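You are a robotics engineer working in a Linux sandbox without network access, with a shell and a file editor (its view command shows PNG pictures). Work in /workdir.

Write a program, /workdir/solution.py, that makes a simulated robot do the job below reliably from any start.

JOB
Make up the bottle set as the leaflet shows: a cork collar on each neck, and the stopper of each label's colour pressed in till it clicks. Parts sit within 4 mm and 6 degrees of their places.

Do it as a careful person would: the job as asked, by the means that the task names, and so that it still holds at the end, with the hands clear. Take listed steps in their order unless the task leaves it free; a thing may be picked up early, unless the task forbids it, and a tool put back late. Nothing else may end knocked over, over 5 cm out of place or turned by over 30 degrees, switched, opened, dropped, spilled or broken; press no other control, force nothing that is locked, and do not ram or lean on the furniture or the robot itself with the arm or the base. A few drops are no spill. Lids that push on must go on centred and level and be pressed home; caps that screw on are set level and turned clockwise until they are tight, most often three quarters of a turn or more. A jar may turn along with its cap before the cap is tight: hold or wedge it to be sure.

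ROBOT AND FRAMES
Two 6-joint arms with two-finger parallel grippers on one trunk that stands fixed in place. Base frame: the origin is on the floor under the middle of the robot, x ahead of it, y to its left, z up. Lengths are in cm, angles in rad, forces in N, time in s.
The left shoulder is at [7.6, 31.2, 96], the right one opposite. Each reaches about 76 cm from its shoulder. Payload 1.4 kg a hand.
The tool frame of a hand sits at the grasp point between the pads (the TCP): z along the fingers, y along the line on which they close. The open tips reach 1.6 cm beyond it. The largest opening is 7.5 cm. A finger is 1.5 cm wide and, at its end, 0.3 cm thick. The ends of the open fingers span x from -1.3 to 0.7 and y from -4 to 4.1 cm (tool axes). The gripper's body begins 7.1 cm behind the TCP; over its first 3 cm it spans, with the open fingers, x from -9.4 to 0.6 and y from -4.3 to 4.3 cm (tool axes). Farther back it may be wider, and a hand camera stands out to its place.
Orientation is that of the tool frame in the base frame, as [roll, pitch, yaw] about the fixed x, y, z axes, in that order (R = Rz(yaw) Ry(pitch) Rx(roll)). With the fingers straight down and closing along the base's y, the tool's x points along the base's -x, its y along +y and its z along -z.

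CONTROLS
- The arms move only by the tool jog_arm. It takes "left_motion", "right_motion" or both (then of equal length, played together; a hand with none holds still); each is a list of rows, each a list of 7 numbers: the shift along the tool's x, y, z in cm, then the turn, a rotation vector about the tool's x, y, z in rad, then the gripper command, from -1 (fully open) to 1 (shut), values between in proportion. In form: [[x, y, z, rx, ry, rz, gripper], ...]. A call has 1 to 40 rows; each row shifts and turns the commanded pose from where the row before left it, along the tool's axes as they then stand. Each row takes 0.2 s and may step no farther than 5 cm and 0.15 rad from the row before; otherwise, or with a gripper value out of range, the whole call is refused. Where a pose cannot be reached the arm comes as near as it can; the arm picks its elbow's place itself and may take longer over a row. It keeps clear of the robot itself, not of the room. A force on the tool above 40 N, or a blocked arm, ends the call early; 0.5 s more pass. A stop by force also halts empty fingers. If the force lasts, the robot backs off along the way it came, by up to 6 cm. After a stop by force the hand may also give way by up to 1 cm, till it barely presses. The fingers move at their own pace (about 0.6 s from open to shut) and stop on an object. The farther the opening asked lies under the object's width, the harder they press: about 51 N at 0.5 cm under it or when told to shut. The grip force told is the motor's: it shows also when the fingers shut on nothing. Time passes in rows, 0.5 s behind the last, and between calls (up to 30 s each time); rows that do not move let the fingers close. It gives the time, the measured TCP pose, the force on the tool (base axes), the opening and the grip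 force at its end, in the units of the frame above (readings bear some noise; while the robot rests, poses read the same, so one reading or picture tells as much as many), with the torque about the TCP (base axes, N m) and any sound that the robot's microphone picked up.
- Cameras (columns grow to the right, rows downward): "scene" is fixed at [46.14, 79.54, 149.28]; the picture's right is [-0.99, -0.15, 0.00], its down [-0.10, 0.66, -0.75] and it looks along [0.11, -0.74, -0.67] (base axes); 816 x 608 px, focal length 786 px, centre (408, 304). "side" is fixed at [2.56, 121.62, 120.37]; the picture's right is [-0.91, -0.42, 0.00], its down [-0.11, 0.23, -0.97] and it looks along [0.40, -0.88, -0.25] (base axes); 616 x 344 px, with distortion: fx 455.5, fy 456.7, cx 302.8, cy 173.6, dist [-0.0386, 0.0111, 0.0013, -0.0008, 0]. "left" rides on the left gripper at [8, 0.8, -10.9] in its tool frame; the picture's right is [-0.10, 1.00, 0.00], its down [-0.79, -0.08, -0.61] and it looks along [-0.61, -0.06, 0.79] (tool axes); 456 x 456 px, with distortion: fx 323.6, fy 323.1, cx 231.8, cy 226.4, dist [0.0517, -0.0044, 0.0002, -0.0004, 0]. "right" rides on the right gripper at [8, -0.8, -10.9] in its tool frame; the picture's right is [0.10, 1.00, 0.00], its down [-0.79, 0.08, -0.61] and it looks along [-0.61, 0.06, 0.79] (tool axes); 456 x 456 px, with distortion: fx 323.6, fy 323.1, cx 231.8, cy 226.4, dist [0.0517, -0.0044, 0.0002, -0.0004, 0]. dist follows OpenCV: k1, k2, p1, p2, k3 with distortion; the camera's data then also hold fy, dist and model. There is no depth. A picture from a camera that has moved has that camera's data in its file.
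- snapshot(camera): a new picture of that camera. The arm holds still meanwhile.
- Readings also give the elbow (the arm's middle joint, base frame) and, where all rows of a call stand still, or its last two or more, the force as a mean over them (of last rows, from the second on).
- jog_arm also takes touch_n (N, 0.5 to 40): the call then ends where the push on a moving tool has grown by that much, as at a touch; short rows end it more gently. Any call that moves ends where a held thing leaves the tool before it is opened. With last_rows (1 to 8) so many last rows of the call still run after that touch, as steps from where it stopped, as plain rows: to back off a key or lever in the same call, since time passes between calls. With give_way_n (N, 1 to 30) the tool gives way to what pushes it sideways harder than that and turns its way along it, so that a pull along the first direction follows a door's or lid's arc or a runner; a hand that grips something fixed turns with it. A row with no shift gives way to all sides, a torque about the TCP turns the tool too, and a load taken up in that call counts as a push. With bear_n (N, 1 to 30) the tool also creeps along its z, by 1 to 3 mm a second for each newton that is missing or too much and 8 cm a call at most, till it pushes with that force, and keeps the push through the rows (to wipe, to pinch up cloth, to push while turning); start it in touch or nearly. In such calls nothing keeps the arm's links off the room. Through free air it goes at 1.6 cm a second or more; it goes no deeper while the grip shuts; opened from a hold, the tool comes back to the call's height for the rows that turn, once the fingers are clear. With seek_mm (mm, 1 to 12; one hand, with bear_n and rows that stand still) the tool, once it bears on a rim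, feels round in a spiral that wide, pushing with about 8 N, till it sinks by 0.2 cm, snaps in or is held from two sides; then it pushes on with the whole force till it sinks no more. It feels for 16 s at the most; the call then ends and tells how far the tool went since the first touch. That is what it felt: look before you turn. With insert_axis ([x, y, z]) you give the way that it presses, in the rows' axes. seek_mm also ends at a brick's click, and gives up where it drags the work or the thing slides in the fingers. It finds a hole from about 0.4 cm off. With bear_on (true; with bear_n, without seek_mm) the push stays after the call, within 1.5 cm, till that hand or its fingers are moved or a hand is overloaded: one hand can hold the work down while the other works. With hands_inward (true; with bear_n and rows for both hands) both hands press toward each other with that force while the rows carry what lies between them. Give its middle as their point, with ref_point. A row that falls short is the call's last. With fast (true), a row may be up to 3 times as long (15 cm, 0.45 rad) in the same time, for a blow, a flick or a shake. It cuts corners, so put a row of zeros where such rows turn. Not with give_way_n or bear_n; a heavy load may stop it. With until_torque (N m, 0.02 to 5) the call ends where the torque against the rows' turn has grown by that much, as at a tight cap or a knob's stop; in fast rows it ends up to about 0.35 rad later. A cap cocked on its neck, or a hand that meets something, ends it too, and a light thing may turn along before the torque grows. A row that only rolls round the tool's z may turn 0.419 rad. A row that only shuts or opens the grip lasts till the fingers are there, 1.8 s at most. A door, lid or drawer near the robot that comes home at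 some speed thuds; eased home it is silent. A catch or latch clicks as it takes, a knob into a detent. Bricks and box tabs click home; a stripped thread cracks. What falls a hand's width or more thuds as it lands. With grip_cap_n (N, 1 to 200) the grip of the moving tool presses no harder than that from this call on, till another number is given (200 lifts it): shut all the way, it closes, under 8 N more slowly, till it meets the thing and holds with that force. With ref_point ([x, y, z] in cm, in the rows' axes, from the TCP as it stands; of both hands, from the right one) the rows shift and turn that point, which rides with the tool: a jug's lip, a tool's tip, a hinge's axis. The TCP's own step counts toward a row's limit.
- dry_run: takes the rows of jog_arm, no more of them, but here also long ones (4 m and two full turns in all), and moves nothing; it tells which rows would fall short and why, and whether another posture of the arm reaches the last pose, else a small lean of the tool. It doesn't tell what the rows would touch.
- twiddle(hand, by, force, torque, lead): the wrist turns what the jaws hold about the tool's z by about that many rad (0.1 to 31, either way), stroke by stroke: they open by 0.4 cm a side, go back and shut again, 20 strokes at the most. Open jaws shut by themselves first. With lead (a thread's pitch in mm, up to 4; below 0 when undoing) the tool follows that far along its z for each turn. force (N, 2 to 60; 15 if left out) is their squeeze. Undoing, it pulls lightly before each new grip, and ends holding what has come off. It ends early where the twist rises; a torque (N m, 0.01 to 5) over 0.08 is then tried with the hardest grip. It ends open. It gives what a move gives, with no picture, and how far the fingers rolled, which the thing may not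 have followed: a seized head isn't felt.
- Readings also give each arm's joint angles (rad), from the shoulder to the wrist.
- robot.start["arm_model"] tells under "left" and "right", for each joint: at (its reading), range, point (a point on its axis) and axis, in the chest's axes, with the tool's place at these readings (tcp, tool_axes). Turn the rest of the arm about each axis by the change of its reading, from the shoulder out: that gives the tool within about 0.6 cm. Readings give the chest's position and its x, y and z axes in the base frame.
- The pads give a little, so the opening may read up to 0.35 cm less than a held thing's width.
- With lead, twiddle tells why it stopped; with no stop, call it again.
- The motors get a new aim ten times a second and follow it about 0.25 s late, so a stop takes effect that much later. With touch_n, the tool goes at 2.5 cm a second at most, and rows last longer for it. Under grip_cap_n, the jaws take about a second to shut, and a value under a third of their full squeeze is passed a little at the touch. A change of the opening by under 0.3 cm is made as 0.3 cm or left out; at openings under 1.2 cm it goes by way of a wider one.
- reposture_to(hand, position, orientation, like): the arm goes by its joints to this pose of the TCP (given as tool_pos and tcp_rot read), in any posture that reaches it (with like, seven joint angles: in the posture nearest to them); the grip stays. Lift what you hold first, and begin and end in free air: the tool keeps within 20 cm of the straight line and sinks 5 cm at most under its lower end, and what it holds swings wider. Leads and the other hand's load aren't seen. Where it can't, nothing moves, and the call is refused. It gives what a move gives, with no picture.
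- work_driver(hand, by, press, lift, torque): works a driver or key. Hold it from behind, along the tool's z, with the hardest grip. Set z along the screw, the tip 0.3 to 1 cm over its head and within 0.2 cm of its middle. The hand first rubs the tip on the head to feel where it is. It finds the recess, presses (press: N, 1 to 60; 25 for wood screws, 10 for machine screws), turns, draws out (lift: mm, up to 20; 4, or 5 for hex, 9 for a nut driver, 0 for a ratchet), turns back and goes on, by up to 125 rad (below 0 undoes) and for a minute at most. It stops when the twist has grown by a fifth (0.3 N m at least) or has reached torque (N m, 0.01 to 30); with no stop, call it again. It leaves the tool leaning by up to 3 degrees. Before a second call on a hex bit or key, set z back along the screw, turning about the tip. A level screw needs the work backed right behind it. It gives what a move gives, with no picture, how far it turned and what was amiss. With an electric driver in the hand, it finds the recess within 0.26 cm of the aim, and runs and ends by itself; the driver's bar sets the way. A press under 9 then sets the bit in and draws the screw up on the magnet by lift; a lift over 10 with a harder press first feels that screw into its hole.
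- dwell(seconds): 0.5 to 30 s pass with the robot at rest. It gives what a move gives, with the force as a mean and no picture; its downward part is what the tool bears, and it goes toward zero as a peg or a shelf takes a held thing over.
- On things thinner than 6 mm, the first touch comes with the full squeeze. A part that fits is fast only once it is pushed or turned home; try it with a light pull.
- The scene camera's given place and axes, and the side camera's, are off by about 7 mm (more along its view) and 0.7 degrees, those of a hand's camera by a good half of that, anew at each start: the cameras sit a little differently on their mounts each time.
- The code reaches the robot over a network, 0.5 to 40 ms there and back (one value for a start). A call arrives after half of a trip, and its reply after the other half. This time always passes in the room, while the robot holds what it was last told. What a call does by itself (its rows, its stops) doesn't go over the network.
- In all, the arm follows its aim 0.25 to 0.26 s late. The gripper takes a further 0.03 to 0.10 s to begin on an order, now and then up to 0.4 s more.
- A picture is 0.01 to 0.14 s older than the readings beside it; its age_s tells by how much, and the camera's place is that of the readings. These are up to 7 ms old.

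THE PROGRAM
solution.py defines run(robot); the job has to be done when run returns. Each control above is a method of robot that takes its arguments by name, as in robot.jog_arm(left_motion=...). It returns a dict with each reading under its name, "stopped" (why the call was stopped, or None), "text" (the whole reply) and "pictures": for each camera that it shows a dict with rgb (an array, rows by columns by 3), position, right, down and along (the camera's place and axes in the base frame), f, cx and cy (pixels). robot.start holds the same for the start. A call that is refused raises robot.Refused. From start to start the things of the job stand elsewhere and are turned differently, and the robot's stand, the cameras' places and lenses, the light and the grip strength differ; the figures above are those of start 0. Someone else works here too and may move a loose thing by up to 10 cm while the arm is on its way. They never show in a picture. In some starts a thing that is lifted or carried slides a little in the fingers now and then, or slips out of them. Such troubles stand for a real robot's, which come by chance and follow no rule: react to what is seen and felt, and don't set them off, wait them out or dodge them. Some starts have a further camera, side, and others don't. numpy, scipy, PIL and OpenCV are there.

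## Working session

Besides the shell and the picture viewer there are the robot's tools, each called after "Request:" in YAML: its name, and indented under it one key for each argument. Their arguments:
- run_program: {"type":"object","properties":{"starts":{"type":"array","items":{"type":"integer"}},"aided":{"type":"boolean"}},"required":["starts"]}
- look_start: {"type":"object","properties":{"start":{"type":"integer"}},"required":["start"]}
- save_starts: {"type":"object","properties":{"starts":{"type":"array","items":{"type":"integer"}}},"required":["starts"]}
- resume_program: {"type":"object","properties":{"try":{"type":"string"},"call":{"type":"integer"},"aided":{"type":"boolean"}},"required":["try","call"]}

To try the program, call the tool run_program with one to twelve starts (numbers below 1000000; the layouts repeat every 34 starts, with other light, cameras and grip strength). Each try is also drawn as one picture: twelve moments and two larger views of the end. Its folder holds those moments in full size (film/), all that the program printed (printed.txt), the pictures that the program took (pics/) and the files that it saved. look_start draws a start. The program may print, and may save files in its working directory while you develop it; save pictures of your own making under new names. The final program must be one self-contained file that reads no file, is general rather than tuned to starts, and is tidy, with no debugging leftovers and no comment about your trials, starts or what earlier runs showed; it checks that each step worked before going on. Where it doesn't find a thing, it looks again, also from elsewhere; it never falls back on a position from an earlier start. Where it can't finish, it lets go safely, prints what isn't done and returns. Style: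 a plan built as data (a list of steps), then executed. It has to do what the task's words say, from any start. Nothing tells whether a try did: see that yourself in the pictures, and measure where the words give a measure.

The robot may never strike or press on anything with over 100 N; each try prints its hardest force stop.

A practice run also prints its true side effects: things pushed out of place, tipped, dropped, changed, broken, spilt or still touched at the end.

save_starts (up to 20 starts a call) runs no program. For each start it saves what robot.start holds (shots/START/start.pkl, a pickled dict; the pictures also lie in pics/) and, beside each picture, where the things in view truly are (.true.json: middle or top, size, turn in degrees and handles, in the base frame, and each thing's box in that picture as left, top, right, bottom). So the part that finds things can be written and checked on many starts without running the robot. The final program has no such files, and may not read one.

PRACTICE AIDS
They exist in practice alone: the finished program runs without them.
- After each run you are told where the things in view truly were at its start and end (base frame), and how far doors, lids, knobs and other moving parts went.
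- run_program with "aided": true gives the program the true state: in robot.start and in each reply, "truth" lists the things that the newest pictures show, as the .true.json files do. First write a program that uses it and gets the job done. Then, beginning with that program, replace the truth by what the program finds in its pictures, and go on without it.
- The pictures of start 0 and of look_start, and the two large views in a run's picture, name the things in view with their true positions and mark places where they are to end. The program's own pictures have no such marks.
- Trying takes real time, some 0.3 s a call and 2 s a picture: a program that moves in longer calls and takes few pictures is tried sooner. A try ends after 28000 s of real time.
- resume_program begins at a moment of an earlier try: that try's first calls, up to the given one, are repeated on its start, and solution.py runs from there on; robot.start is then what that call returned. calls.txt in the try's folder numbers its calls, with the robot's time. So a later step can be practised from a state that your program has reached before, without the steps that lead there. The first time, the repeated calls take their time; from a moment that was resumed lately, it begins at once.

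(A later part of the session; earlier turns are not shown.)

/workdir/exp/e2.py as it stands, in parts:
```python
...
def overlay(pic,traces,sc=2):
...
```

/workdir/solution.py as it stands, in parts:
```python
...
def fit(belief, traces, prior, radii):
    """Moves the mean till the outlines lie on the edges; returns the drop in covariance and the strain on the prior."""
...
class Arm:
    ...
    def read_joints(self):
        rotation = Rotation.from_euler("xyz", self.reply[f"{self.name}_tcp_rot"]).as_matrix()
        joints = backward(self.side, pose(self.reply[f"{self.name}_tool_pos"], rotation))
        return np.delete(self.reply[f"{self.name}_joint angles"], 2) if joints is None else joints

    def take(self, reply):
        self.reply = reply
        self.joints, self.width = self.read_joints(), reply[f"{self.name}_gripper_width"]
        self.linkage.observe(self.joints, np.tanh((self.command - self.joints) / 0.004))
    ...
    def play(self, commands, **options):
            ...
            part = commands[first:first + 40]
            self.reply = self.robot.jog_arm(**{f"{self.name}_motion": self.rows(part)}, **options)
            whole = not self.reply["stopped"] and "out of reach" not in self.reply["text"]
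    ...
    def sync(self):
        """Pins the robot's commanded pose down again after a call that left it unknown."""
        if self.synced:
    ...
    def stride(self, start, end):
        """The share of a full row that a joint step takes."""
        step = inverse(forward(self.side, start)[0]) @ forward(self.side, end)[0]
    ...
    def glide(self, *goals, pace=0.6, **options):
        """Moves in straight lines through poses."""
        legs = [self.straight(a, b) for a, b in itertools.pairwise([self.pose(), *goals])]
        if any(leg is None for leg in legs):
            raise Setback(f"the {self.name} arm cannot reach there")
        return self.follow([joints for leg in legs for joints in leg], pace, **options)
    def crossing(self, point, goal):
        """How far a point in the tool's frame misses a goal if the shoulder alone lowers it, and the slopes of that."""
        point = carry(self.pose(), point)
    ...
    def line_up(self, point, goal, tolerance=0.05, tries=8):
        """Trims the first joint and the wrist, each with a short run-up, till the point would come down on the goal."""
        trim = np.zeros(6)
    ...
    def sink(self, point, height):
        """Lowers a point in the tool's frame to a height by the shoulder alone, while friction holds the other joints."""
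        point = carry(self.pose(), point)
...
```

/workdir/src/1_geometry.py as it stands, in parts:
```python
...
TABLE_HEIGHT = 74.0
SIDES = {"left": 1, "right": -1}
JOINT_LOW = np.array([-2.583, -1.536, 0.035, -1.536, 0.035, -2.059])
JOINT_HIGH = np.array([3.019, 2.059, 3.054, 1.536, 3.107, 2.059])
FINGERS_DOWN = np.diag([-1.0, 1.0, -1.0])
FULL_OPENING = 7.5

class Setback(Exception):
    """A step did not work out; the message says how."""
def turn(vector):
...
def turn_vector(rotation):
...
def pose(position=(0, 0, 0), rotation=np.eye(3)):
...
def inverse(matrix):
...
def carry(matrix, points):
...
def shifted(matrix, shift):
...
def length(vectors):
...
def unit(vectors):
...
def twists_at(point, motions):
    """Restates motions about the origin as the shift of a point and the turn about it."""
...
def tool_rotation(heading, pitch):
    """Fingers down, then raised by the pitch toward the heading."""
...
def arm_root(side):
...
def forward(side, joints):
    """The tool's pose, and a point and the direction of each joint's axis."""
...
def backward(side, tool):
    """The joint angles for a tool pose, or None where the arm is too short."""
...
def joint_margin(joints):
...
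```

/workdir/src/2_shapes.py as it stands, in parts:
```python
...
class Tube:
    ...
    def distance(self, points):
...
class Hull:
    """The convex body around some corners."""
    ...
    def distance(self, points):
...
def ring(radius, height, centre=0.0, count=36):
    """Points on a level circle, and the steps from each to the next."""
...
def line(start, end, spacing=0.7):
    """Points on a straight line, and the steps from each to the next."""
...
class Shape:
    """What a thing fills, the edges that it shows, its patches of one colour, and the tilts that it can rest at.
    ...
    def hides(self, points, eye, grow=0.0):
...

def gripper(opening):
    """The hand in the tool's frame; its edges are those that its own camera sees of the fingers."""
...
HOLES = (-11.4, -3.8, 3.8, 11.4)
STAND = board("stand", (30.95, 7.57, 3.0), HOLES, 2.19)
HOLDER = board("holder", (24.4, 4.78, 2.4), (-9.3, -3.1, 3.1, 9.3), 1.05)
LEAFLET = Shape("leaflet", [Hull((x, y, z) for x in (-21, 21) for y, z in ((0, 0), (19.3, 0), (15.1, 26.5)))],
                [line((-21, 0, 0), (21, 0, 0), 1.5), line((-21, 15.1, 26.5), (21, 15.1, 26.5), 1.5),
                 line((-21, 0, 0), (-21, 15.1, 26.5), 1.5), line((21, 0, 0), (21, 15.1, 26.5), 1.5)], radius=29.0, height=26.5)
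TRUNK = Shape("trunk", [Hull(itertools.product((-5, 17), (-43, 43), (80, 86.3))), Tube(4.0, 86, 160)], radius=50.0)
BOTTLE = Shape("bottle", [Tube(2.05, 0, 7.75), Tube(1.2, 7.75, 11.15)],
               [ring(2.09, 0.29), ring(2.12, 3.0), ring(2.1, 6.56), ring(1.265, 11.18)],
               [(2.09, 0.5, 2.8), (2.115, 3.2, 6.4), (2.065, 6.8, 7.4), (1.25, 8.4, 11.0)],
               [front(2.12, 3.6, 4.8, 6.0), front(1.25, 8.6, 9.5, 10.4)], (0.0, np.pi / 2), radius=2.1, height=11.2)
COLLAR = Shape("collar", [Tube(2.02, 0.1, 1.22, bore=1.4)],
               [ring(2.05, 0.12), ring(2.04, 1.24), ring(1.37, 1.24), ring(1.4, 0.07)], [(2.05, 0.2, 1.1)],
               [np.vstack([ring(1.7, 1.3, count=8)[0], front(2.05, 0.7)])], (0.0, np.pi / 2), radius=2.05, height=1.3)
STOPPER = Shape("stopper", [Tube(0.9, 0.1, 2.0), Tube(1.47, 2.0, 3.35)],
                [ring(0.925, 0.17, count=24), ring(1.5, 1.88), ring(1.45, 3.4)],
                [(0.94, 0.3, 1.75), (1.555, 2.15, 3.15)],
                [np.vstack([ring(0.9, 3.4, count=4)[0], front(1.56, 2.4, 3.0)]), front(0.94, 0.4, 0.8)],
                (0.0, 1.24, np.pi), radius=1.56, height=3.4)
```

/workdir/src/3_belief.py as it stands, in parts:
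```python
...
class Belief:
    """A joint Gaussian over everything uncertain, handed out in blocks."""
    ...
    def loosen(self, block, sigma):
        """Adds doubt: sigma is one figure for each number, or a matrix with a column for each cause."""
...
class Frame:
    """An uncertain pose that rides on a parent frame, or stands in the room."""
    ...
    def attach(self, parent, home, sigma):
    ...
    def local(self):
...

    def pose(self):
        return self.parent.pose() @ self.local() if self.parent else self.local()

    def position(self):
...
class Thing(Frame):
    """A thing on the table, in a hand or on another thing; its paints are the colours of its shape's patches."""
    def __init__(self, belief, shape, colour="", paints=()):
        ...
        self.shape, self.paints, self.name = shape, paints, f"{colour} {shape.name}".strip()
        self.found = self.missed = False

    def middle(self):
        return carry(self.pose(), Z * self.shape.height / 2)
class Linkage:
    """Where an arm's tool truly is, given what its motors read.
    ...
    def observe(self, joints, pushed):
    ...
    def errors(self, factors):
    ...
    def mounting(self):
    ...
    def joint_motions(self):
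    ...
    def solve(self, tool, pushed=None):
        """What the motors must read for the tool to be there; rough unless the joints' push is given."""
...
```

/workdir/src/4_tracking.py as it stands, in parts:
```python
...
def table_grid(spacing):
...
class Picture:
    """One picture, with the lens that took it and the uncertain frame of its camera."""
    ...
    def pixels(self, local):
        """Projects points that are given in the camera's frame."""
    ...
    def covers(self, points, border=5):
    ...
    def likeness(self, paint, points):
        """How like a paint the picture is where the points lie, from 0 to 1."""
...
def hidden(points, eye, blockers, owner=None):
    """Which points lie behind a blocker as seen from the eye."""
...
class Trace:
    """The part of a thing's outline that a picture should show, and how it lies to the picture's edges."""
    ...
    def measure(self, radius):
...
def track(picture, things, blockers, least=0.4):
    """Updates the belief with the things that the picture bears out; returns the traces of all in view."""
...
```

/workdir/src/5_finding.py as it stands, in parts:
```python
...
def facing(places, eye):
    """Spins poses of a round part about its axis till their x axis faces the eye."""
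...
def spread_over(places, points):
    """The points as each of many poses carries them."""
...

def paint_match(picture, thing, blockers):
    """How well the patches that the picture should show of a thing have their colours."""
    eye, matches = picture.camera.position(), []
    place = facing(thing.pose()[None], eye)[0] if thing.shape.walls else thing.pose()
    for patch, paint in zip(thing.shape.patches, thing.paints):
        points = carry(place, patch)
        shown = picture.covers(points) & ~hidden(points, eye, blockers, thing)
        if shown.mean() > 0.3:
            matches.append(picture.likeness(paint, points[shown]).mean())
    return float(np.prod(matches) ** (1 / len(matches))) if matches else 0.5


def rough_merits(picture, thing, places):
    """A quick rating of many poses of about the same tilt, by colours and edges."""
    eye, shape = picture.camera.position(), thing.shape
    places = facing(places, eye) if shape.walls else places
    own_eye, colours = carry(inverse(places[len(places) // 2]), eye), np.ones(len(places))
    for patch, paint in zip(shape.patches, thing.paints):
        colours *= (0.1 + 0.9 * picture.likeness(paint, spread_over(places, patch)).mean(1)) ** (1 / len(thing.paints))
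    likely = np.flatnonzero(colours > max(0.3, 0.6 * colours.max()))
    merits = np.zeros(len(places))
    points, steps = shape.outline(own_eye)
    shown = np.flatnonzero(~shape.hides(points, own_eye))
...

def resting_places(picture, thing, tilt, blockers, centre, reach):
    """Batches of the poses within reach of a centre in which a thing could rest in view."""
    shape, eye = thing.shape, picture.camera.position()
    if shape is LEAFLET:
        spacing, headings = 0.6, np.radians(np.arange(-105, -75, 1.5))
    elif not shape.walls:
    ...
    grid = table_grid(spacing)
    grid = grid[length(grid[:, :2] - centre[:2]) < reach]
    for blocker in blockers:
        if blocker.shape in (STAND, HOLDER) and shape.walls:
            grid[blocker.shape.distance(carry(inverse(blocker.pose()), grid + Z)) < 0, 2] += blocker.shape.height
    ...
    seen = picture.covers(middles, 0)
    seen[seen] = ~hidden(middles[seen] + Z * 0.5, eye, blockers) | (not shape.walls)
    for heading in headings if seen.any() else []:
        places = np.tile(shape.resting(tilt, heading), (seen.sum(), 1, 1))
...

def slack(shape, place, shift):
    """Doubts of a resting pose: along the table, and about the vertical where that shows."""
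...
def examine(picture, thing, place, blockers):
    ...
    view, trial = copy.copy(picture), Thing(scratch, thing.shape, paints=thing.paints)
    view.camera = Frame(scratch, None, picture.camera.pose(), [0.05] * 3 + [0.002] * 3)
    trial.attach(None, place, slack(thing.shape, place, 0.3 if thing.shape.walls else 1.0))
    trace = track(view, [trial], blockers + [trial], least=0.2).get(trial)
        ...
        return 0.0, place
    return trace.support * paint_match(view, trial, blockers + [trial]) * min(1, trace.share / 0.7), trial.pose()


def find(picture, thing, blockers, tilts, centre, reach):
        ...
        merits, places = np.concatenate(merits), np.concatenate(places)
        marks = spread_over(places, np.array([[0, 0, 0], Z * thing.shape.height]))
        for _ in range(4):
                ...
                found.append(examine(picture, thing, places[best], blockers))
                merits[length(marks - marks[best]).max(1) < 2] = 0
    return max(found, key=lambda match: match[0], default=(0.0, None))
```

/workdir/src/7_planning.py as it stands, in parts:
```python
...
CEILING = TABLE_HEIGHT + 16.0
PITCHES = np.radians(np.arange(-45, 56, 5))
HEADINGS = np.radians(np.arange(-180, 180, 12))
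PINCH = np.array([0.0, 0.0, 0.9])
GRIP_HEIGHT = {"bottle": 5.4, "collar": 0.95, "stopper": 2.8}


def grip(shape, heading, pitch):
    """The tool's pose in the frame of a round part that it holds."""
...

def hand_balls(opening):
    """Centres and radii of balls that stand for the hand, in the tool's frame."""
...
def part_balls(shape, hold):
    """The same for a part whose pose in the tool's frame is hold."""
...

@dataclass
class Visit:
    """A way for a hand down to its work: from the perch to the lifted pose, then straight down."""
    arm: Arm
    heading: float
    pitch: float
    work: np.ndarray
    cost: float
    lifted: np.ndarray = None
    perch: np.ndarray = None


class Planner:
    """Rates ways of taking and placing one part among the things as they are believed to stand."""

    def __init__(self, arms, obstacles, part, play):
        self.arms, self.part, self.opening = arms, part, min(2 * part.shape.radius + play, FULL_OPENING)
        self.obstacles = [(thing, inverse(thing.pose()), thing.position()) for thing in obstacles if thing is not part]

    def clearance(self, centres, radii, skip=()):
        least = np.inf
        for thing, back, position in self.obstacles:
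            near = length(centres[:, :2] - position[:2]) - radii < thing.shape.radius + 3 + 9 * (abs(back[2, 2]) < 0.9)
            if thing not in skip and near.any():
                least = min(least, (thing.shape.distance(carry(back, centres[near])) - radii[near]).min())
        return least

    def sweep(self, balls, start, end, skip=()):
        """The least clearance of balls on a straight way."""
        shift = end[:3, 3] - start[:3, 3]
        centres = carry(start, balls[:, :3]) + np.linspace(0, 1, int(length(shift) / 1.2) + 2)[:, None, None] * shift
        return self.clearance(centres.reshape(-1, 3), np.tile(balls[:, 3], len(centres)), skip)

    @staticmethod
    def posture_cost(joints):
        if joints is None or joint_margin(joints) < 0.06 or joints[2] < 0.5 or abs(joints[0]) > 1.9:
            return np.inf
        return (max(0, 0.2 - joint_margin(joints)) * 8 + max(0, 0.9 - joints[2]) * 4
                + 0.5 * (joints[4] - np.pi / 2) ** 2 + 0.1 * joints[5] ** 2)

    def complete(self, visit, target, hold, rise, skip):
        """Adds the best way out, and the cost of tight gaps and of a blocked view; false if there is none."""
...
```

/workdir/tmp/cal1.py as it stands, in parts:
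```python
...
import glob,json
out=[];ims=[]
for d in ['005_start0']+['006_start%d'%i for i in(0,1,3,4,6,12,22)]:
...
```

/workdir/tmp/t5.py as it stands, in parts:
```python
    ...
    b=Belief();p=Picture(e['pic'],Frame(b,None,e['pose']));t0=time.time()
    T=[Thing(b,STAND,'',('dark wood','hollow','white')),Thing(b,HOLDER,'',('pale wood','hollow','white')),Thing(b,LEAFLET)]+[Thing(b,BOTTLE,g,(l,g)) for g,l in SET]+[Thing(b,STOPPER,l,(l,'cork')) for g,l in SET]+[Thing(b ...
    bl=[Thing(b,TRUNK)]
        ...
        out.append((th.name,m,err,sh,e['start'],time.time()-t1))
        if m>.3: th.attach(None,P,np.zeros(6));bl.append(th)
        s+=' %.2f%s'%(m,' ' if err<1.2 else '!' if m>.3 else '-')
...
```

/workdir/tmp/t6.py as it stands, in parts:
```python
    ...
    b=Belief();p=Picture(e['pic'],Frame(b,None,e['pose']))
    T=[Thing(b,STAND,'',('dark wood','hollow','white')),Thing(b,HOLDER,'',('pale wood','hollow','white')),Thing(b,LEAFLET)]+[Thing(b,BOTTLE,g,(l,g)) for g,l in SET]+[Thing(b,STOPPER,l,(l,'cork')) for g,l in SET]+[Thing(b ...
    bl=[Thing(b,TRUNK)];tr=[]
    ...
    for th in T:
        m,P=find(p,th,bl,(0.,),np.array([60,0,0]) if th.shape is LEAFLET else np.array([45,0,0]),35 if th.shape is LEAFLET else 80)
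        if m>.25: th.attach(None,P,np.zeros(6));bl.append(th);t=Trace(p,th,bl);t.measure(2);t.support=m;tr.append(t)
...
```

View /workdir/tmp/a.png

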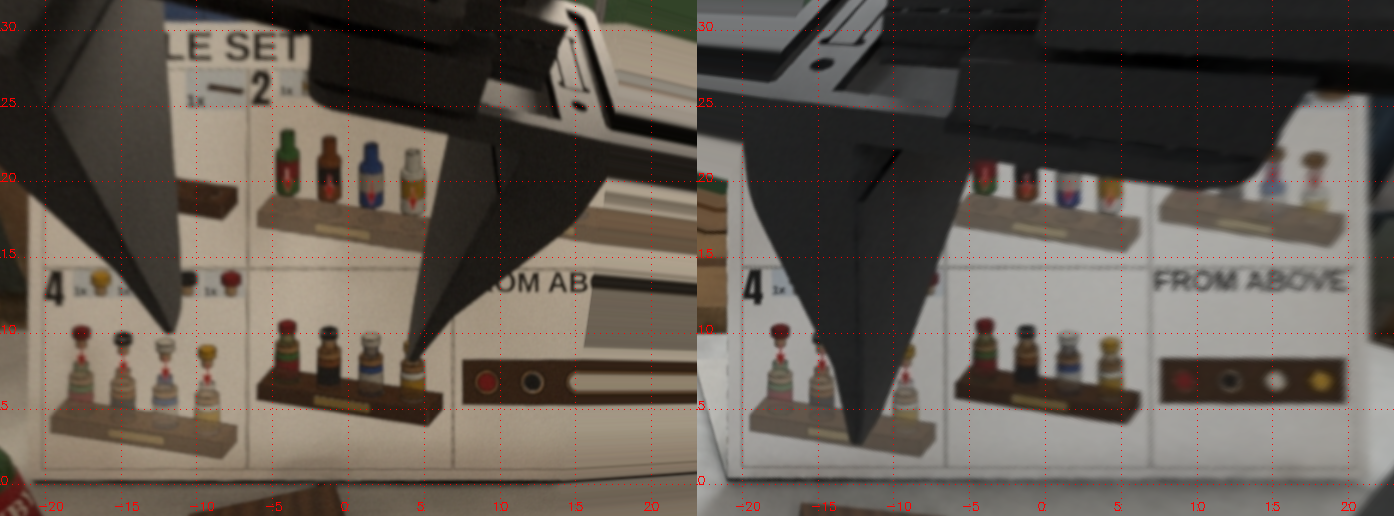

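```bash
cd /workdir && export OMP_NUM_THREADS=1 OPENBLAS_NUM_THREADS=1; python3 - <<'E'
s=open('src/2_shapes.py').read()
a=s.index('LEAFLET = ');b=s.index('TRUNK = ')
s=s[:a]+'LEAFLET = leaflet()\n'+s[b:]
s=s.replace('''def gripper(''','''def leaflet():
    """The leaning board, known by its outline and its dark drawings of the stand; the origin is mid front foot."""
    def face(*spots):
        return np.array([(across, 0.495 * up - 0.03, 0.869 * up) for across, up in spots])

    frames = ((-21, 21, 0.1, 30.5), (7.55, 19.85, 5.35, 8.3))
    edges = [line(a, b, 1.0) for left, right, low, high in frames
             for a, b in itertools.pairwise(face((left, low), (right, low), (right, high), (left, high), (left, low)))]
    drawings = face((10.6, 6), (10.6, 7.6), (13.6, 6), (13.6, 7.6), (16.6, 6), (16.6, 7.6), (-4.5, 6.3), (3, 5.2), (5, 5))
    paper = face((-3, 2.5), (3, 2.5), (10, 3.5), (17, 3.5), (10, 10.3), (17, 10.3), (-3, 12.7), (3, 12.7), (-15, 1.5))
    body = Hull((x, y, z) for x in (-21, 21) for y, z in ((0, 0), (19.3, 0), (15.1, 26.5)))
    return Shape("leaflet", [body], edges, [], [drawings, paper], radius=29.0, height=26.5)


def gripper(''')
open('src/2_shapes.py','w').write(s)
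s=open('src/5_finding.py').read()
s=s.replace(''', [0.05] * 3 + [0.002] * 3)''',')').replace("0.3 if thing.shape.walls","0.5 if thing.shape.walls").replace("    return float(np.prod(matches) ** (1 / len(matches))) if matches else 0.5","    return float(np.prod(matches) ** (1 / len(matches))) if matches else 0.0").replace("spacing, headings = 0.6, np.radians(np.arange(-105, -75, 1.5))","spacing, headings = 0.8, np.radians(np.arange(-111, -68, 3))")
s=s.replace("np.array([[0, 0, 0], Z * thing.shape.height]))","np.array([[0, 0, 0], Z * thing.shape.height]))").replace(".max(1) < 2] = 0",".max(1) < 1.5] = 0")
open('src/5_finding.py','w').write(s)
s=open('src/4_tracking.py').read()
s=s.replace('''    "brass"''','''    "ink": ((0.08, 0.45), (-0.45, -0.04), (-2.4, -0.7)),
    "brass"''')
open('src/4_tracking.py','w').write(s)
for f in('tmp/t5.py','tmp/t6.py'):
    s=open(f).read().replace("Thing(b,LEAFLET)","Thing(b,LEAFLET,'',('ink','white'))").replace("np.array([60,0,0]) if th.shape is LEAFLET else np.array([45,0,0]),35 if th.shape is LEAFLET else 80","np.array([45,0,0]),80").replace("if m>.3: th.att","if m>.4: th.att");open(f,'w').write(s)
E
cd tmp; cat > st.py <<'E'
import pickle,numpy as np,sys
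R=sum((pickle.load(open(f,'rb')) for f in sys.argv[1:]),[])
for n in dict.fromkeys(r[0] for r in R):
    X=[r for r in R if r[0]==n and (r[2]<90 or r[1]==0)];tol=2 if n=='leaflet' else 1.2
    g=[r[1] for r in X if r[2]<tol];b=sorted([(round(float(r[1]),2),r[4],round(float(r[2]))) for r in X if r[2]>=tol and r[1]>.2],reverse=True)[:6]
    print('%-15s'%n,'hit %3d'%len(g),np.percentile(g or [0],[5,25,50]).round(2),'missed in view',sum(r[2]>=tol and r[3]>.9 for r in X) if 'collar' not in n else '','t %.1f'%np.mean([r[5] for r in X]),'false',b)
E
(timeout 570 python3 t5.py scene 0 1 > o0.txt 2>&1 &) ; timeout 570 python3 t5.py hand 0 5 > o1.txt 2>&1; sleep 45; cat o0.txt o1.txt; python3 st.py f_scene0.pkl;python3 st.py f_hand0.pkl
```

```text
stand           hit  24 [0.76 0.87 0.89] missed in view 0 t 1.9 false []
holder          hit  22 [0.76 0.81 0.84] missed in view 0 t 1.5 false []
leaflet         hit   7 [0.31 0.4  0.43] missed in view 3 t 1.2 false [(0.46, 12, 33), (0.45, 16, 10), (0.43, 30, 38), (0.37, 10, 42), (0.31, 18, 6)]
green bottle    hit  17 [0.54 0.75 0.85] missed in view 3 t 0.3 false [(0.89, 36, 1), (0.87, 38, 1), (0.82, 14, 2)]
brown bottle    hit  18 [0.56 0.76 0.82] missed in view 4 t 0.3 false [(0.88, 6, 1), (0.83, 36, 1), (0.8, 38, 2), (0.3, 14, 3)]
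blue bottle     hit  20 [0.82 0.83 0.84] missed in view 1 t 0.3 false [(0.8, 36, 2), (0.51, 10, 1)]
clear bottle    hit  19 [0.56 0.7  0.74] missed in view 2 t 0.3 false [(0.6, 38, 1)]
red stopper     hit  22 [0.35 0.55 0.61] missed in view 2 t 0.3 false []
black stopper   hit  16 [0.56 0.66 0.73] missed in view 4 t 0.3 false [(0.28, 22, 39), (0.28, 12, 27), (0.27, 24, 37), (0.24, 22, 35), (0.24, 3, 11), (0.22, 26, 30)]
white stopper   hit  20 [0.43 0.56 0.71] missed in view 2 t 0.3 false [(0.28, 24, 24), (0.24, 10, 52), (0.21, 28, 33)]
yellow stopper  hit  18 [0.51 0.58 0.65] missed in view 0 t 0.2 false []
cork collar     hit  99 [0.   0.76 0.83] missed in view  t 0.3 false [(0.42, 10, 21), (0.33, 28, 33), (0.32, 10, 24), (0.26, 30, 17), (0.26, 30, 17), (0.26, 12, 21)]
stand           hit  27 [0.47 0.6  0.79] missed in view 0 t 0.9 false [(0.38, 1, 55), (0.35, 22, 8), (0.23, 6, 62), (0.22, 22, 72), (0.22, 0, 70)]
holder          hit  20 [0.  0.5 0.6] missed in view 0 t 0.7 false [(0.37, 3, 6)]
leaflet         hit  11 [0.13 0.3  0.48] missed in view 0 t 0.4 false []
green bottle    hit  22 [0.35 0.57 0.77] missed in view 0 t 0.1 false []
brown bottle    hit  19 [0.28 0.39 0.69] missed in view 0 t 0.2 false [(0.21, 1, 84)]
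blue bottle     hit  17 [0.4  0.71 0.77] missed in view 0 t 0.2 false [(0.24, 4, 36)]
clear bottle    hit  13 [0.21 0.3  0.62] missed in view 0 t 0.2 false []
red stopper     hit  17 [0.35 0.44 0.61] missed in view 0 t 0.1 false [(0.48, 1, 28), (0.25, 22, 59), (0.24, 11, 29), (0.23, 1, 32), (0.2, 6, 35)]
black stopper   hit  24 [0.22 0.48 0.67] missed in view 0 t 0.1 false [(0.44, 0, 38), (0.4, 12, 22), (0.3, 6, 58), (0.26, 22, 62), (0.24, 11, 15), (0.21, 12, 40)]
white stopper   hit  16 [0.41 0.51 0.66] missed in view 0 t 0.2 false [(0.35, 12, 31), (0.31, 3, 23), (0.3, 4, 62), (0.28, 22, 52), (0.27, 4, 37), (0.26, 6, 41)]
yellow stopper  hit  13 [0.36 0.47 0.55] missed in view 3 t 0.1 false [(0.27, 12, 2), (0.21, 22, 42)]
cork collar     hit  69 [0.17 0.64 0.76] missed in view  t 0.2 false [(0.53, 12, 50), (0.51, 12, 38), (0.5, 12, 74), (0.45, 3, 23), (0.44, 6, 51), (0.43, 22, 76)]
```

```bash
cd /workdir && export OMP_NUM_THREADS=1 OPENBLAS_NUM_THREADS=1; python3 - <<'E'
s=open('src/5_finding.py').read()
s=s.replace('''def rough_merits(''','''def table_share(picture, centre, radius, blockers):
    """How much of a ring on the table looks like table, of the part in view; None if too little is."""
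    points = ring(radius, TABLE_HEIGHT, count=24)[0] + (centre[0], centre[1], 0)
    shown = picture.covers(points) & ~hidden(points, picture.camera.position(), blockers)
    return picture.likeness("table", points[shown]).mean() if shown.sum() >= 6 else None


def rough_merits(''')
s=s.replace('''    return trace.support * paint_match(view, trial, blockers + [trial]) * min(1, trace.share / 0.7), trial.pose()
''','''    merit = trace.support * paint_match(view, trial, blockers + [trial]) * min(1, trace.share / 0.7)
    around = table_share(view, trial.middle(), thing.shape.radius + 1.5, blockers + [trial]) if thing.shape.walls else None
    return merit * (1 if around is None else min(1, around / 0.6)), trial.pose()
''')
open('src/5_finding.py','w').write(s)
s=open('src/4_tracking.py').read()
s=s.replace('''    "brass"''','''    "table": ((-0.04, 0.06), (-0.07, 0.05), (-0.9, 0.4)),
    "brass"''')
open('src/4_tracking.py','w').write(s)
s=open('tmp/t5.py').read()
s=s.replace("'hollow','white'","'hollow','table'").replace("        if m>.4: th.att","        if m>.36 and 1.5<err<90 and e['start']!=9:\n            th.attach(None,P,np.zeros(6));t=Trace(p,th,bl+[th]);t.measure(2);t.support=m;im=np.pad(overlay(p,[t],1),((120,120),(120,120),(0,0)));u=t.pixels.mean(0).astype(int);im=im[u[1]:u[1]+240,u[0]:u[0]+240].copy();cv2.putText(im,th.name+' %d'%e['start'],(0,12),0,.45,(0,255,255));ims.append(im)\n        if m>.4: th.att").replace("out=[]","out=[];ims=[]")+"if ims: tile(ims[:18],6,f'fp_{kind}.png')\n"
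open('tmp/t5.py','w').write(s)
E
cd tmp; rm f_*.pkl; (timeout 570 python3 t5.py scene 0 2 > o0.txt 2>&1 &) ; timeout 570 python3 t5.py hand 0 5 > o1.txt 2>&1; while pgrep -f t5.py >/dev/null; do sleep 3; done; cat o0.txt o1.txt; python3 st.py f_scene0.pkl;python3 st.py f_hand0.pkl; ls fp_*
```

```text
stand           hit  24 [0.76 0.87 0.89] missed in view 0 t 2.3 false []
holder          hit  22 [0.76 0.81 0.84] missed in view 0 t 1.8 false []
leaflet         hit   6 [0.67 0.71 0.72] missed in view 6 t 1.1 false [(0.36, 30, 5), (0.32, 16, 34)]
green bottle    hit  24 [0.57 0.78 0.85] missed in view 0 t 0.4 false []
brown bottle    hit  23 [0.68 0.79 0.84] missed in view 1 t 0.4 false [(0.31, 14, 3)]
blue bottle     hit  24 [0.81 0.84 0.84] missed in view 0 t 0.4 false []
clear bottle    hit  23 [0.61 0.7  0.74] missed in view 1 t 0.4 false []
red stopper     hit  22 [0.35 0.55 0.61] missed in view 2 t 0.4 false []
black stopper   hit  19 [0.56 0.65 0.73] missed in view 4 t 0.3 false [(0.28, 22, 39), (0.27, 22, 35), (0.23, 24, 7), (0.23, 3, 11)]
white stopper   hit  22 [0.43 0.58 0.71] missed in view 2 t 0.4 false [(0.28, 24, 24), (0.21, 10, 7)]
yellow stopper  hit  23 [0.56 0.58 0.65] missed in view 1 t 0.3 false []
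cork collar     hit 118 [0.   0.76 0.82] missed in view  t 0.4 false [(0.23, 18, 9), (0.23, 18, 9)]
stand           hit  27 [0.47 0.6  0.78] missed in view 0 t 1.2 false [(0.38, 1, 55), (0.35, 22, 8), (0.23, 6, 62), (0.22, 22, 72), (0.22, 0, 70)]
holder          hit  20 [0.  0.5 0.6] missed in view 0 t 1.0 false [(0.37, 3, 6)]
leaflet         hit  11 [0.13 0.3  0.48] missed in view 0 t 0.5 false []
green bottle    hit  22 [0.35 0.57 0.77] missed in view 0 t 0.2 false []
brown bottle    hit  19 [0.28 0.39 0.69] missed in view 0 t 0.2 false [(0.21, 1, 84)]
blue bottle     hit  17 [0.4  0.71 0.77] missed in view 0 t 0.2 false [(0.24, 4, 36)]
clear bottle    hit  12 [0.26 0.3  0.56] missed in view 0 t 0.2 false []
red stopper     hit  17 [0.35 0.44 0.61] missed in view 0 t 0.2 false [(0.48, 1, 28), (0.24, 11, 29), (0.23, 22, 61), (0.23, 1, 32), (0.2, 6, 35)]
black stopper   hit  24 [0.22 0.48 0.67] missed in view 0 t 0.2 false [(0.44, 0, 38), (0.4, 12, 22), (0.24, 22, 62), (0.24, 11, 15), (0.22, 6, 57), (0.21, 12, 40)]
white stopper   hit  16 [0.41 0.51 0.66] missed in view 0 t 0.2 false [(0.31, 3, 23), (0.28, 22, 52), (0.27, 4, 37), (0.26, 6, 41), (0.25, 12, 35), (0.25, 4, 56)]
yellow stopper  hit  13 [0.36 0.47 0.55] missed in view 3 t 0.2 false [(0.27, 12, 2)]
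cork collar     hit  68 [0.15 0.64 0.76] missed in view  t 0.2 false [(0.51, 12, 38), (0.5, 12, 74), (0.46, 12, 50), (0.45, 3, 23), (0.43, 22, 76), (0.4, 12, 74)]
fp_hand.png
fp_scene.png
```

View /workdir/tmp/fp_hand.png

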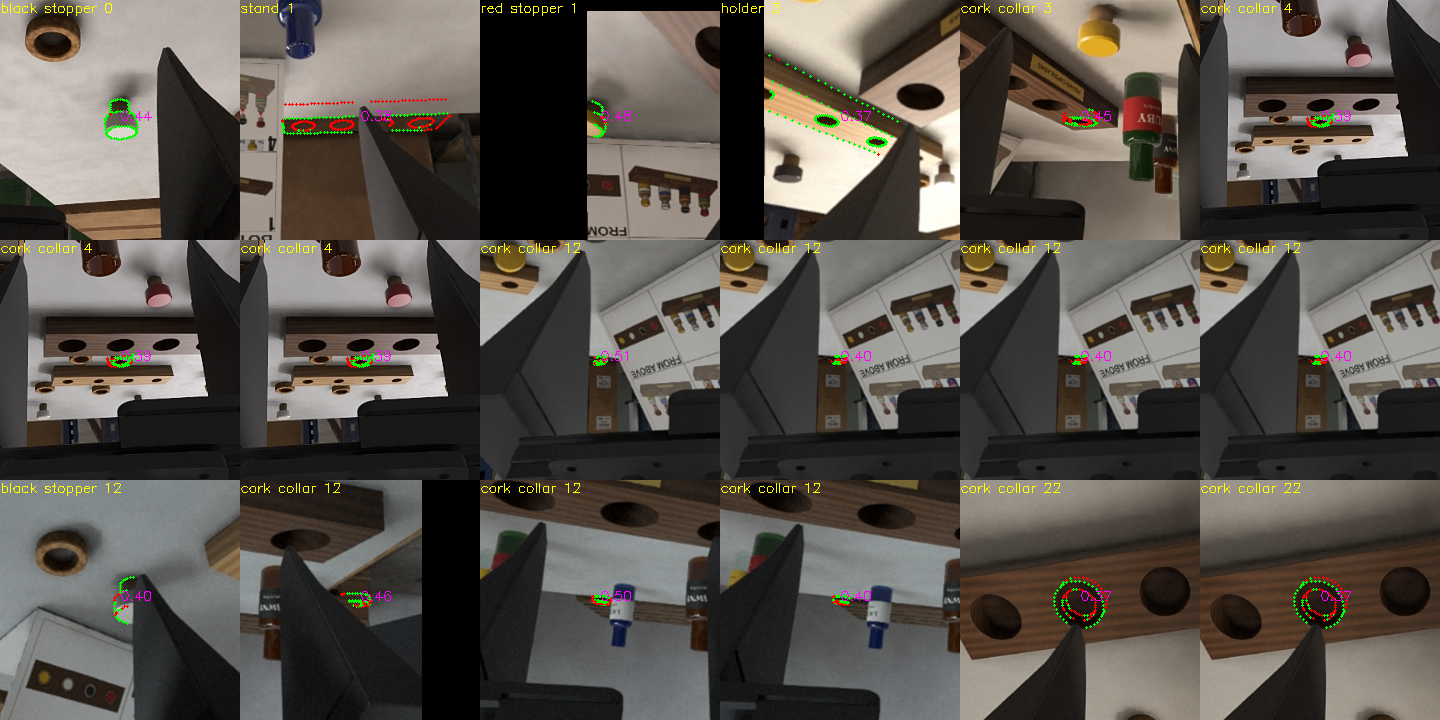

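```bash
cd /workdir && grep -rhi -E "fall|body|dry|reach" runs/00*/printed.txt | cut -c1-420 | sort | uniq -c | sort -rn | head -12; grep -rh "dict_keys" runs/00*/printed.txt | cut -c1-600 | head -3; grep -n -i "dry" runs/*/calls.txt | head -3; python3 - <<'E'
import pickle
s=pickle.load(open('shots/0/start.pkl','rb'));print(s.keys(),s['pictures']['scene'].keys())
E
```

```text
      1 left hand would fall short: row 1 (row 1: joint 4 at its end (1 is at the shoulder); short by 26.6 cm and 0.0 rad; no clear posture reaches the last pose from here)
      1 STOP None ['t: 97.4', "right hand out of reach, approached as far as the arm can: row 1 (row 1: the arm would meet the robot's body; short by 1.3 cm and 0.052 rad)", "right joints allow a turn about the tool's z of: [0.0, -0.698]"]
      1 STOP None ['t: 96.6', "right hand out of reach, approached as far as the arm can: row 6 (row 6: the arm would meet the robot's body; short by 1.1 cm and 0.0 rad)", "right joints allow a turn about the tool's z of: [0.0, -0.698]"]
      1 STOP None ['t: 83.8', 'left hand out of reach, approached as far as the arm can: row 22 (row 22: joint 4 at its end (1 is at the shoulder); short by 1.3 cm and 0.07 rad)', "left joints allow a turn about the tool's z of: [0.873, -0.698]"]
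      1 STOP None ['t: 70.3', 'left hand out of reach, approached as far as the arm can: row 13 (row 13: joint 4 at its end (1 is at the shoulder); short by 0.4 cm and 0.035 rad)', "left joints allow a turn about the tool's z of: [2.094, -2.094]"]
      1 STOP None ['t: 53.1', "left hand out of reach, approached as far as the arm can: row 4 (row 4: the arm would meet the robot's body; short by 1.8 cm and 0.0 rad)", "left joints allow a turn about the tool's z of: [0.0, -0.349]"]
      1 STOP None ['t: 168.8', 'right hand out of reach, approached as far as the arm can: row 21 (row 21: joint 4 at its end (1 is at the shoulder); short by 1.0 cm and 0.035 rad)', "right joints allow a turn about the tool's z of: [0.524, -1.396]"]
      1 STOP None ['t: 159.3', "right hand out of reach, approached as far as the arm can: row 6 (row 6: the arm would meet the robot's body; short by 1.3 cm and 0.0 rad)", "right joints allow a turn about the tool's z of: [1.047, 0.0]"]
      1 STOP None ['t: 148.1', "right hand out of reach, approached as far as the arm can: row 1 (row 1: the arm would meet the robot's body; short by 1.1 cm and 0.0 rad)", "right joints allow a turn about the tool's z of: [1.571, 0.0]"]
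      1 STOP None ['t: 124.8', 'right hand out of reach, approached as far as the arm can: row 1 (row 1: joint 4 at its end (1 is at the shoulder); short by 1.0 cm and 0.087 rad)', "right joints allow a turn about the tool's z of: [2.269, -1.92]"]
      1 STOP None ['t: 104.2', "right hand out of reach, approached as far as the arm can: row 1 (row 1: the arm would meet the robot's body; short by 1.2 cm and 0.035 rad)", "right joints allow a turn about the tool's z of: [1.047, 0.0]"]
      1 STOP None ['t: 103.5', "right hand out of reach, approached as far as the arm can: row 4 (row 4: the arm would meet the robot's body; short by 1.2 cm and 0.0 rad)", "right joints allow a turn about the tool's z of: [1.047, 0.0]"]
dict_keys(['stopped', 'text', 't', 'left_tool_pos', 'left_tcp_rot', 'left_contact_force', 'left_torque', 'left_gripper_width', 'left_grasp_force', 'left_joint angles', 'left_elbow', 'right_tool_pos', 'right_tcp_rot', 'right_contact_force', 'right_torque', 'right_gripper_width', 'right_grasp_force', 'right_joint angles', 'right_elbow', "left joints allow a turn about the tool's z of", 'chest position', 'chest axes', 'truth', 'pictures'])
taken dict_keys(['stopped', 'text', 'taken', 'truth', 'pictures'])
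runs/003_start0/calls.txt:54:54 40.9 s dry_run
dict_keys(['stopped', 'text', 't', 'left_tool_pos', 'left_tcp_rot', 'left_contact_force', 'left_torque', 'left_gripper_width', 'left_grasp_force', 'left_joint angles', 'left_elbow', 'right_tool_pos', 'right_tcp_rot', 'right_contact_force', 'right_torque', 'right_gripper_width', 'right_grasp_force', 'right_joint angles', 'right_elbow', 'chest position', 'chest axes', 'pictures', 'arm_model']) dict_keys(['position', 'right', 'down', 'along', 'f', 'cx', 'cy', 'age_s', 'rgb'])
```

```bash
cd /workdir && export OMP_NUM_THREADS=1 OPENBLAS_NUM_THREADS=1; python3 - <<'E'
s=open('src/3_belief.py').read()
s=s.replace('''        self.found = self.missed = False
''','''        self.rivals, self.sightings, self.missed = [], 0, False
''')
open('src/3_belief.py','w').write(s)

s=open('src/5_finding.py').read()
a=s.index('def paint_match');b=s.index('def table_share')
s=s[:a]+'''def paint_match(picture, thing, blockers):
    """How well the patches that the picture should show of a thing have their colours, and no rival's."""
    eye = picture.camera.position()
    place = facing(thing.pose()[None], eye)[0] if thing.shape.walls else thing.pose()
    matches = []
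    for patch, *paints in zip(thing.shape.patches, thing.paints, *thing.rivals):
        points = carry(place, patch)
        shown = picture.covers(points) & ~hidden(points, eye, blockers, thing)
        if shown.mean() > 0.3:
            matches.append([picture.likeness(paint, points[shown]).mean() for paint in paints])
    if not matches:
        return 0.3
    own, *rivals = np.prod(matches, 0) ** (1 / len(matches))
    return own * (0.3 if max(rivals, default=0) > own + 0.05 else 1)


def steep(picture, points):
    """Whether the camera looks down on the points steeply enough to tell small things apart."""
    return unit(picture.camera.position() - points)[..., 2] > 0.42


'''+s[b:]
s=s.replace("colours > max(0.3,","colours > max(0.25,")
s=s.replace('''def resting_places(picture, thing, tilt, blockers, centre, reach):
    """Batches of the poses within reach of a centre in which a thing could rest in view."""''','''def resting_places(picture, thing, tilt, blockers, reach):
    """Batches of the poses in view in which a thing could rest, within reach of where it was last."""''')
s=s.replace("grid[:, :2] - centre[:2]) < reach","grid[:, :2] - thing.position()[:2]) < reach")
s=s.replace("if blocker.shape in (STAND, HOLDER) and shape.walls:","if blocker.shape in (STAND, HOLDER) and shape.walls and thing.missed:")
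s=s.replace('''    seen[seen] = ~hidden(middles[seen] + Z * 0.5, eye, blockers) | (not shape.walls)
''','''    if shape.walls:
        seen[seen] = steep(picture, middles[seen]) & ~hidden(middles[seen] + Z * 0.5, eye, blockers)
''')
a=s.index('def slack');
s=s[:a]+'''def slack(shape, place, shift, turning):
    """Doubts of a resting pose: along the table, and about the vertical where that shows."""
    return shift, shift, 0.0, 0.0, 0.0, 0.0 if shape.walls and abs(place[2, 2]) > 0.9 else turning


def examine(picture, thing, place, blockers):
    """Fits a thing to the picture from a rough pose, leaving the belief alone; returns a merit and the fitted pose."""
    scratch, shape = Belief(), thing.shape
    view, trial = copy.copy(picture), Thing(scratch, shape, paints=thing.paints)
    view.camera, trial.rivals = Frame(scratch, None, picture.camera.pose()), thing.rivals
    if shape is STAND and place[:3, 0] @ thing.pose()[:3, 0] < 0:
        place = place @ HALF_TURN
    trial.attach(None, place, slack(shape, place, *((0.5, 0.12) if shape.walls else (1.0, 0.05))))
    others, shown = [blocker for blocker in blockers if not blocker.rides(thing)], [trial]
    for rider in (blocker for blocker in blockers if blocker.rides(thing)):
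        shown.append(Thing(scratch, rider.shape))
        shown[-1].attach(trial, inverse(thing.pose()) @ rider.pose(), np.zeros(6))
    trace = track(view, [trial], others + shown, least=0.2).get(trial)
    if trace is None or any(other.shape.distance(carry(inverse(other.pose()), trial.middle())) < 0.4 for other in others):
        return 0.0, place
    merit = trace.support * paint_match(view, trial, others + shown) * min(1, trace.share / (0.8 if shape.walls else 0.55))
    around = table_share(view, trial.middle(), shape.radius + 1.5, others + shown) if shape.walls else None
    return merit * (1 if around is None else min(1, around / 0.6)), trial.pose()


def find(picture, thing, blockers, tilts, reach):
    """The merit and pose of the best match for a thing in a picture."""
    found = []
    for tilt in tilts:
        merits, places = [np.zeros(0)], [np.zeros((0, 4, 4))]
        for batch in resting_places(picture, thing, tilt, blockers, reach):
            rated = rough_merits(picture, thing, batch)
            best = np.argsort(-rated)[:300]
            merits.append(rated[best])
            places.append(batch[best])
        merits, places = np.concatenate(merits), np.concatenate(places)
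        marks = spread_over(places, np.array([[0, 0, 0], Z * thing.shape.height]))
        for _ in range(4):
            if merits.max(initial=0) > 0.1:
                best = merits.argmax()
                found.append(examine(picture, thing, places[best], blockers))
                merits[length(marks - marks[best]).max(1) < 1.5] = 0
        if any(merit > 0.7 for merit, _ in found):
            break
    return max(found, key=lambda match: match[0], default=(0.0, None))


'''
open('src/5_finding.py','w').write(s)
s=open('src/3_belief.py').read()
s=s.replace('''    def middle(self):''','''    def rides(self, other):
        return self.parent is other or (isinstance(self.parent, Thing) and self.parent.rides(other))

    def middle(self):''')
open('src/3_belief.py','w').write(s)
s=open('src/1_geometry.py').read()
s=s.replace("FULL_OPENING = 7.5","HALF_TURN = np.diag([-1.0, -1.0, 1.0, 1.0])\nFULL_OPENING = 7.5")
open('src/1_geometry.py','w').write(s)
E
cat > src/6_arm.py <<'E'
# ------------------------------------------------------------------ arms

class Arm:
    """One arm with its hand and camera. Goals are true poses; friction and the load's weight are fed forward."""
    FRICTION = np.array([0.006, 0.015, 0.015, 0.018, 0.011, 0.009])
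    STIFFNESS = np.array([80.0, 80.0, 80.0, 35.0, 12.0, 12.0])
    LENS_AXES = np.array([[-0.0975, -0.787, -0.609], [0.995, -0.077, -0.060], [0.0, -0.612, 0.791]])
    BOTTLE_WEIGHT = 1.2

    def __init__(self, robot, belief, name):
        self.robot, self.name, self.side = robot, name, SIDES[name]
        self.linkage = Linkage(belief, self.side)
        mirror = np.array([[self.side, 1, 1], [1, self.side, self.side], [1, 1, 1]])
        mount = pose((8.0, 0.78 * self.side, -10.9), Rotation.from_matrix(self.LENS_AXES * mirror).as_matrix())
        self.camera = Frame(belief, self.linkage, mount, (0.27, 0.25, 0.36, 0.005, 0.005, 0.005))
        self.hand, self.links = Thing(belief, None), Thing(belief, None)
        self.hand.parent = self.linkage
        self.reply, self.opening, self.load = robot.start, FULL_OPENING, None
        self.command = self.read_joints()
        self.lead = np.outer((-1, 0, 1), self.FRICTION)
        self.direction, self.way_out = np.zeros(6, int), []
        self.synced = self.parked = self.heard_click = False
        self.take(robot.start)

    def read_joints(self):
        rotation = Rotation.from_euler("xyz", self.reply[f"{self.name}_tcp_rot"]).as_matrix()
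        joints = backward(self.side, pose(self.reply[f"{self.name}_tool_pos"], rotation))
        return np.delete(self.reply[f"{self.name}_joint angles"], 2) if joints is None else joints

    def take(self, reply):
        self.reply, self.push = reply, reply[f"{self.name}_contact_force"][2]
        self.joints, self.width = self.read_joints(), reply[f"{self.name}_gripper_width"]
        self.heard_click |= any(line.startswith("heard") and ("snap" in line or "click" in line)
                                for line in reply["text"].splitlines())
        self.linkage.observe(self.joints, np.tanh((self.command - self.joints) / 0.004))
        self.hand.shape = gripper(self.width)
        cube = np.array(list(itertools.product((-3.5, 3.5), repeat=3)))
        bones = itertools.pairwise([*forward(self.side, self.joints)[1][1:], carry(self.pose(), (-4.4, 0, -13.5))])
        self.links.shape = Shape("arm", [Hull([*(a + cube), *(b + cube)]) for a, b in bones])

    def pose(self):
        return self.linkage.pose()

    def holds(self, shape):
        return abs(self.width + 0.12 - 2 * shape.radius) < 0.3

    def rows(self, commands):
        tools = [forward(self.side, joints)[0] for joints in [self.command, *commands]]
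        steps = [inverse(a) @ b for a, b in itertools.pairwise(tools)]
        grip = 1 - 2 * self.opening / FULL_OPENING
        return {f"{self.name}_motion": [[*step[:3, 3].tolist(), *turn_vector(step[:3, :3]).tolist(), grip] for step in steps]}

    def passes(self, route):
        """Whether the robot would let the arm through these joint readings."""
        try:
            return "fall short" not in self.robot.dry_run(**self.rows(route))["text"]
        except self.robot.Refused:
            return False

    def stride(self, start, end):
        """The share of a full row that a joint step takes."""
        step = inverse(forward(self.side, start)[0]) @ forward(self.side, end)[0]
        return max(length(step[:3, 3]) / 4.5, length(turn_vector(step[:3, :3])) / 0.13, np.abs(end - start).max() / 0.15)

    def play(self, goals):
        """Runs through joint commands, a row each unless the step is too long for one."""
        commands = [self.command]
        for goal in np.clip(goals, JOINT_LOW + 0.005, JOINT_HIGH - 0.005):
            commands += list(np.linspace(commands[-1], goal, int(self.stride(commands[-1], goal)) + 2)[1:])
        for first in range(1, len(commands), 40):
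            part = commands[first:first + 40]
            self.reply = self.robot.jog_arm(**self.rows(part))
            trouble = self.reply["stopped"] or ("it fell short" if "out of reach" in self.reply["text"] else None)
            self.command, self.synced = (self.read_joints(), False) if trouble else (part[-1], self.synced)
            self.take(self.reply)
            if trouble:
                raise Setback(f"the {self.name} arm stopped: {trouble}")
            if self.load and not self.holds(self.load.shape):
                raise Setback(f"the {self.load.name} slipped from the {self.name} hand")

    def sync(self):
        """Pins the robot's commanded pose down again after a call that left it unknown."""
        if self.synced:
            return
        tool = forward(self.side, self.joints)[0]
        try:
            reply = self.robot.reposture_to(hand=self.name, position=tool[:3, 3].tolist(),
                                            orientation=Rotation.from_matrix(tool[:3, :3]).as_euler("xyz").tolist())
        except self.robot.Refused:
            return
        self.command, self.synced = self.joints, not reply["stopped"]
        self.take(reply)

    def strain(self, joints):
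        """The joints' offsets that push the tool down with one newton."""
        tool, points, directions = forward(self.side, joints)
        return -0.01 * np.cross(directions, tool[:3, 3] - points)[:, 2] / self.STIFFNESS

    def sag(self, joints):
        return self.strain(joints) * self.BOTTLE_WEIGHT * bool(self.load and self.load.shape is BOTTLE)

    def at_ease(self):
        """The command at which no joint is urged either way."""
        return self.joints + self.lead[[0, 2]].mean(0) - self.sag(self.joints)

    def follow(self, route, pace=0.8, free=True):
        """Moves through joint readings, easing in and out; moves in free air teach the friction."""
        route = np.array([self.joints, *route])
        marks = np.cumsum([0] + [self.stride(a, b) + 1e-6 for a, b in itertools.pairwise(route)])
        count = int(marks[-1] / pace) + 2
        speeds = np.minimum(np.minimum(np.arange(count), np.arange(count)[::-1]) * 0.35 + 0.35, 1)
        places = np.cumsum(speeds) / speeds.sum() * marks[-1]
        commands, anchor = [self.command], self.joints.copy()
        for stop in np.array([np.interp(places, marks, column) for column in route.T]).T:
            moving = np.abs(stop - anchor) > 0.0008
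            self.direction[moving], anchor[moving] = np.sign(stop - anchor)[moving], stop[moving]
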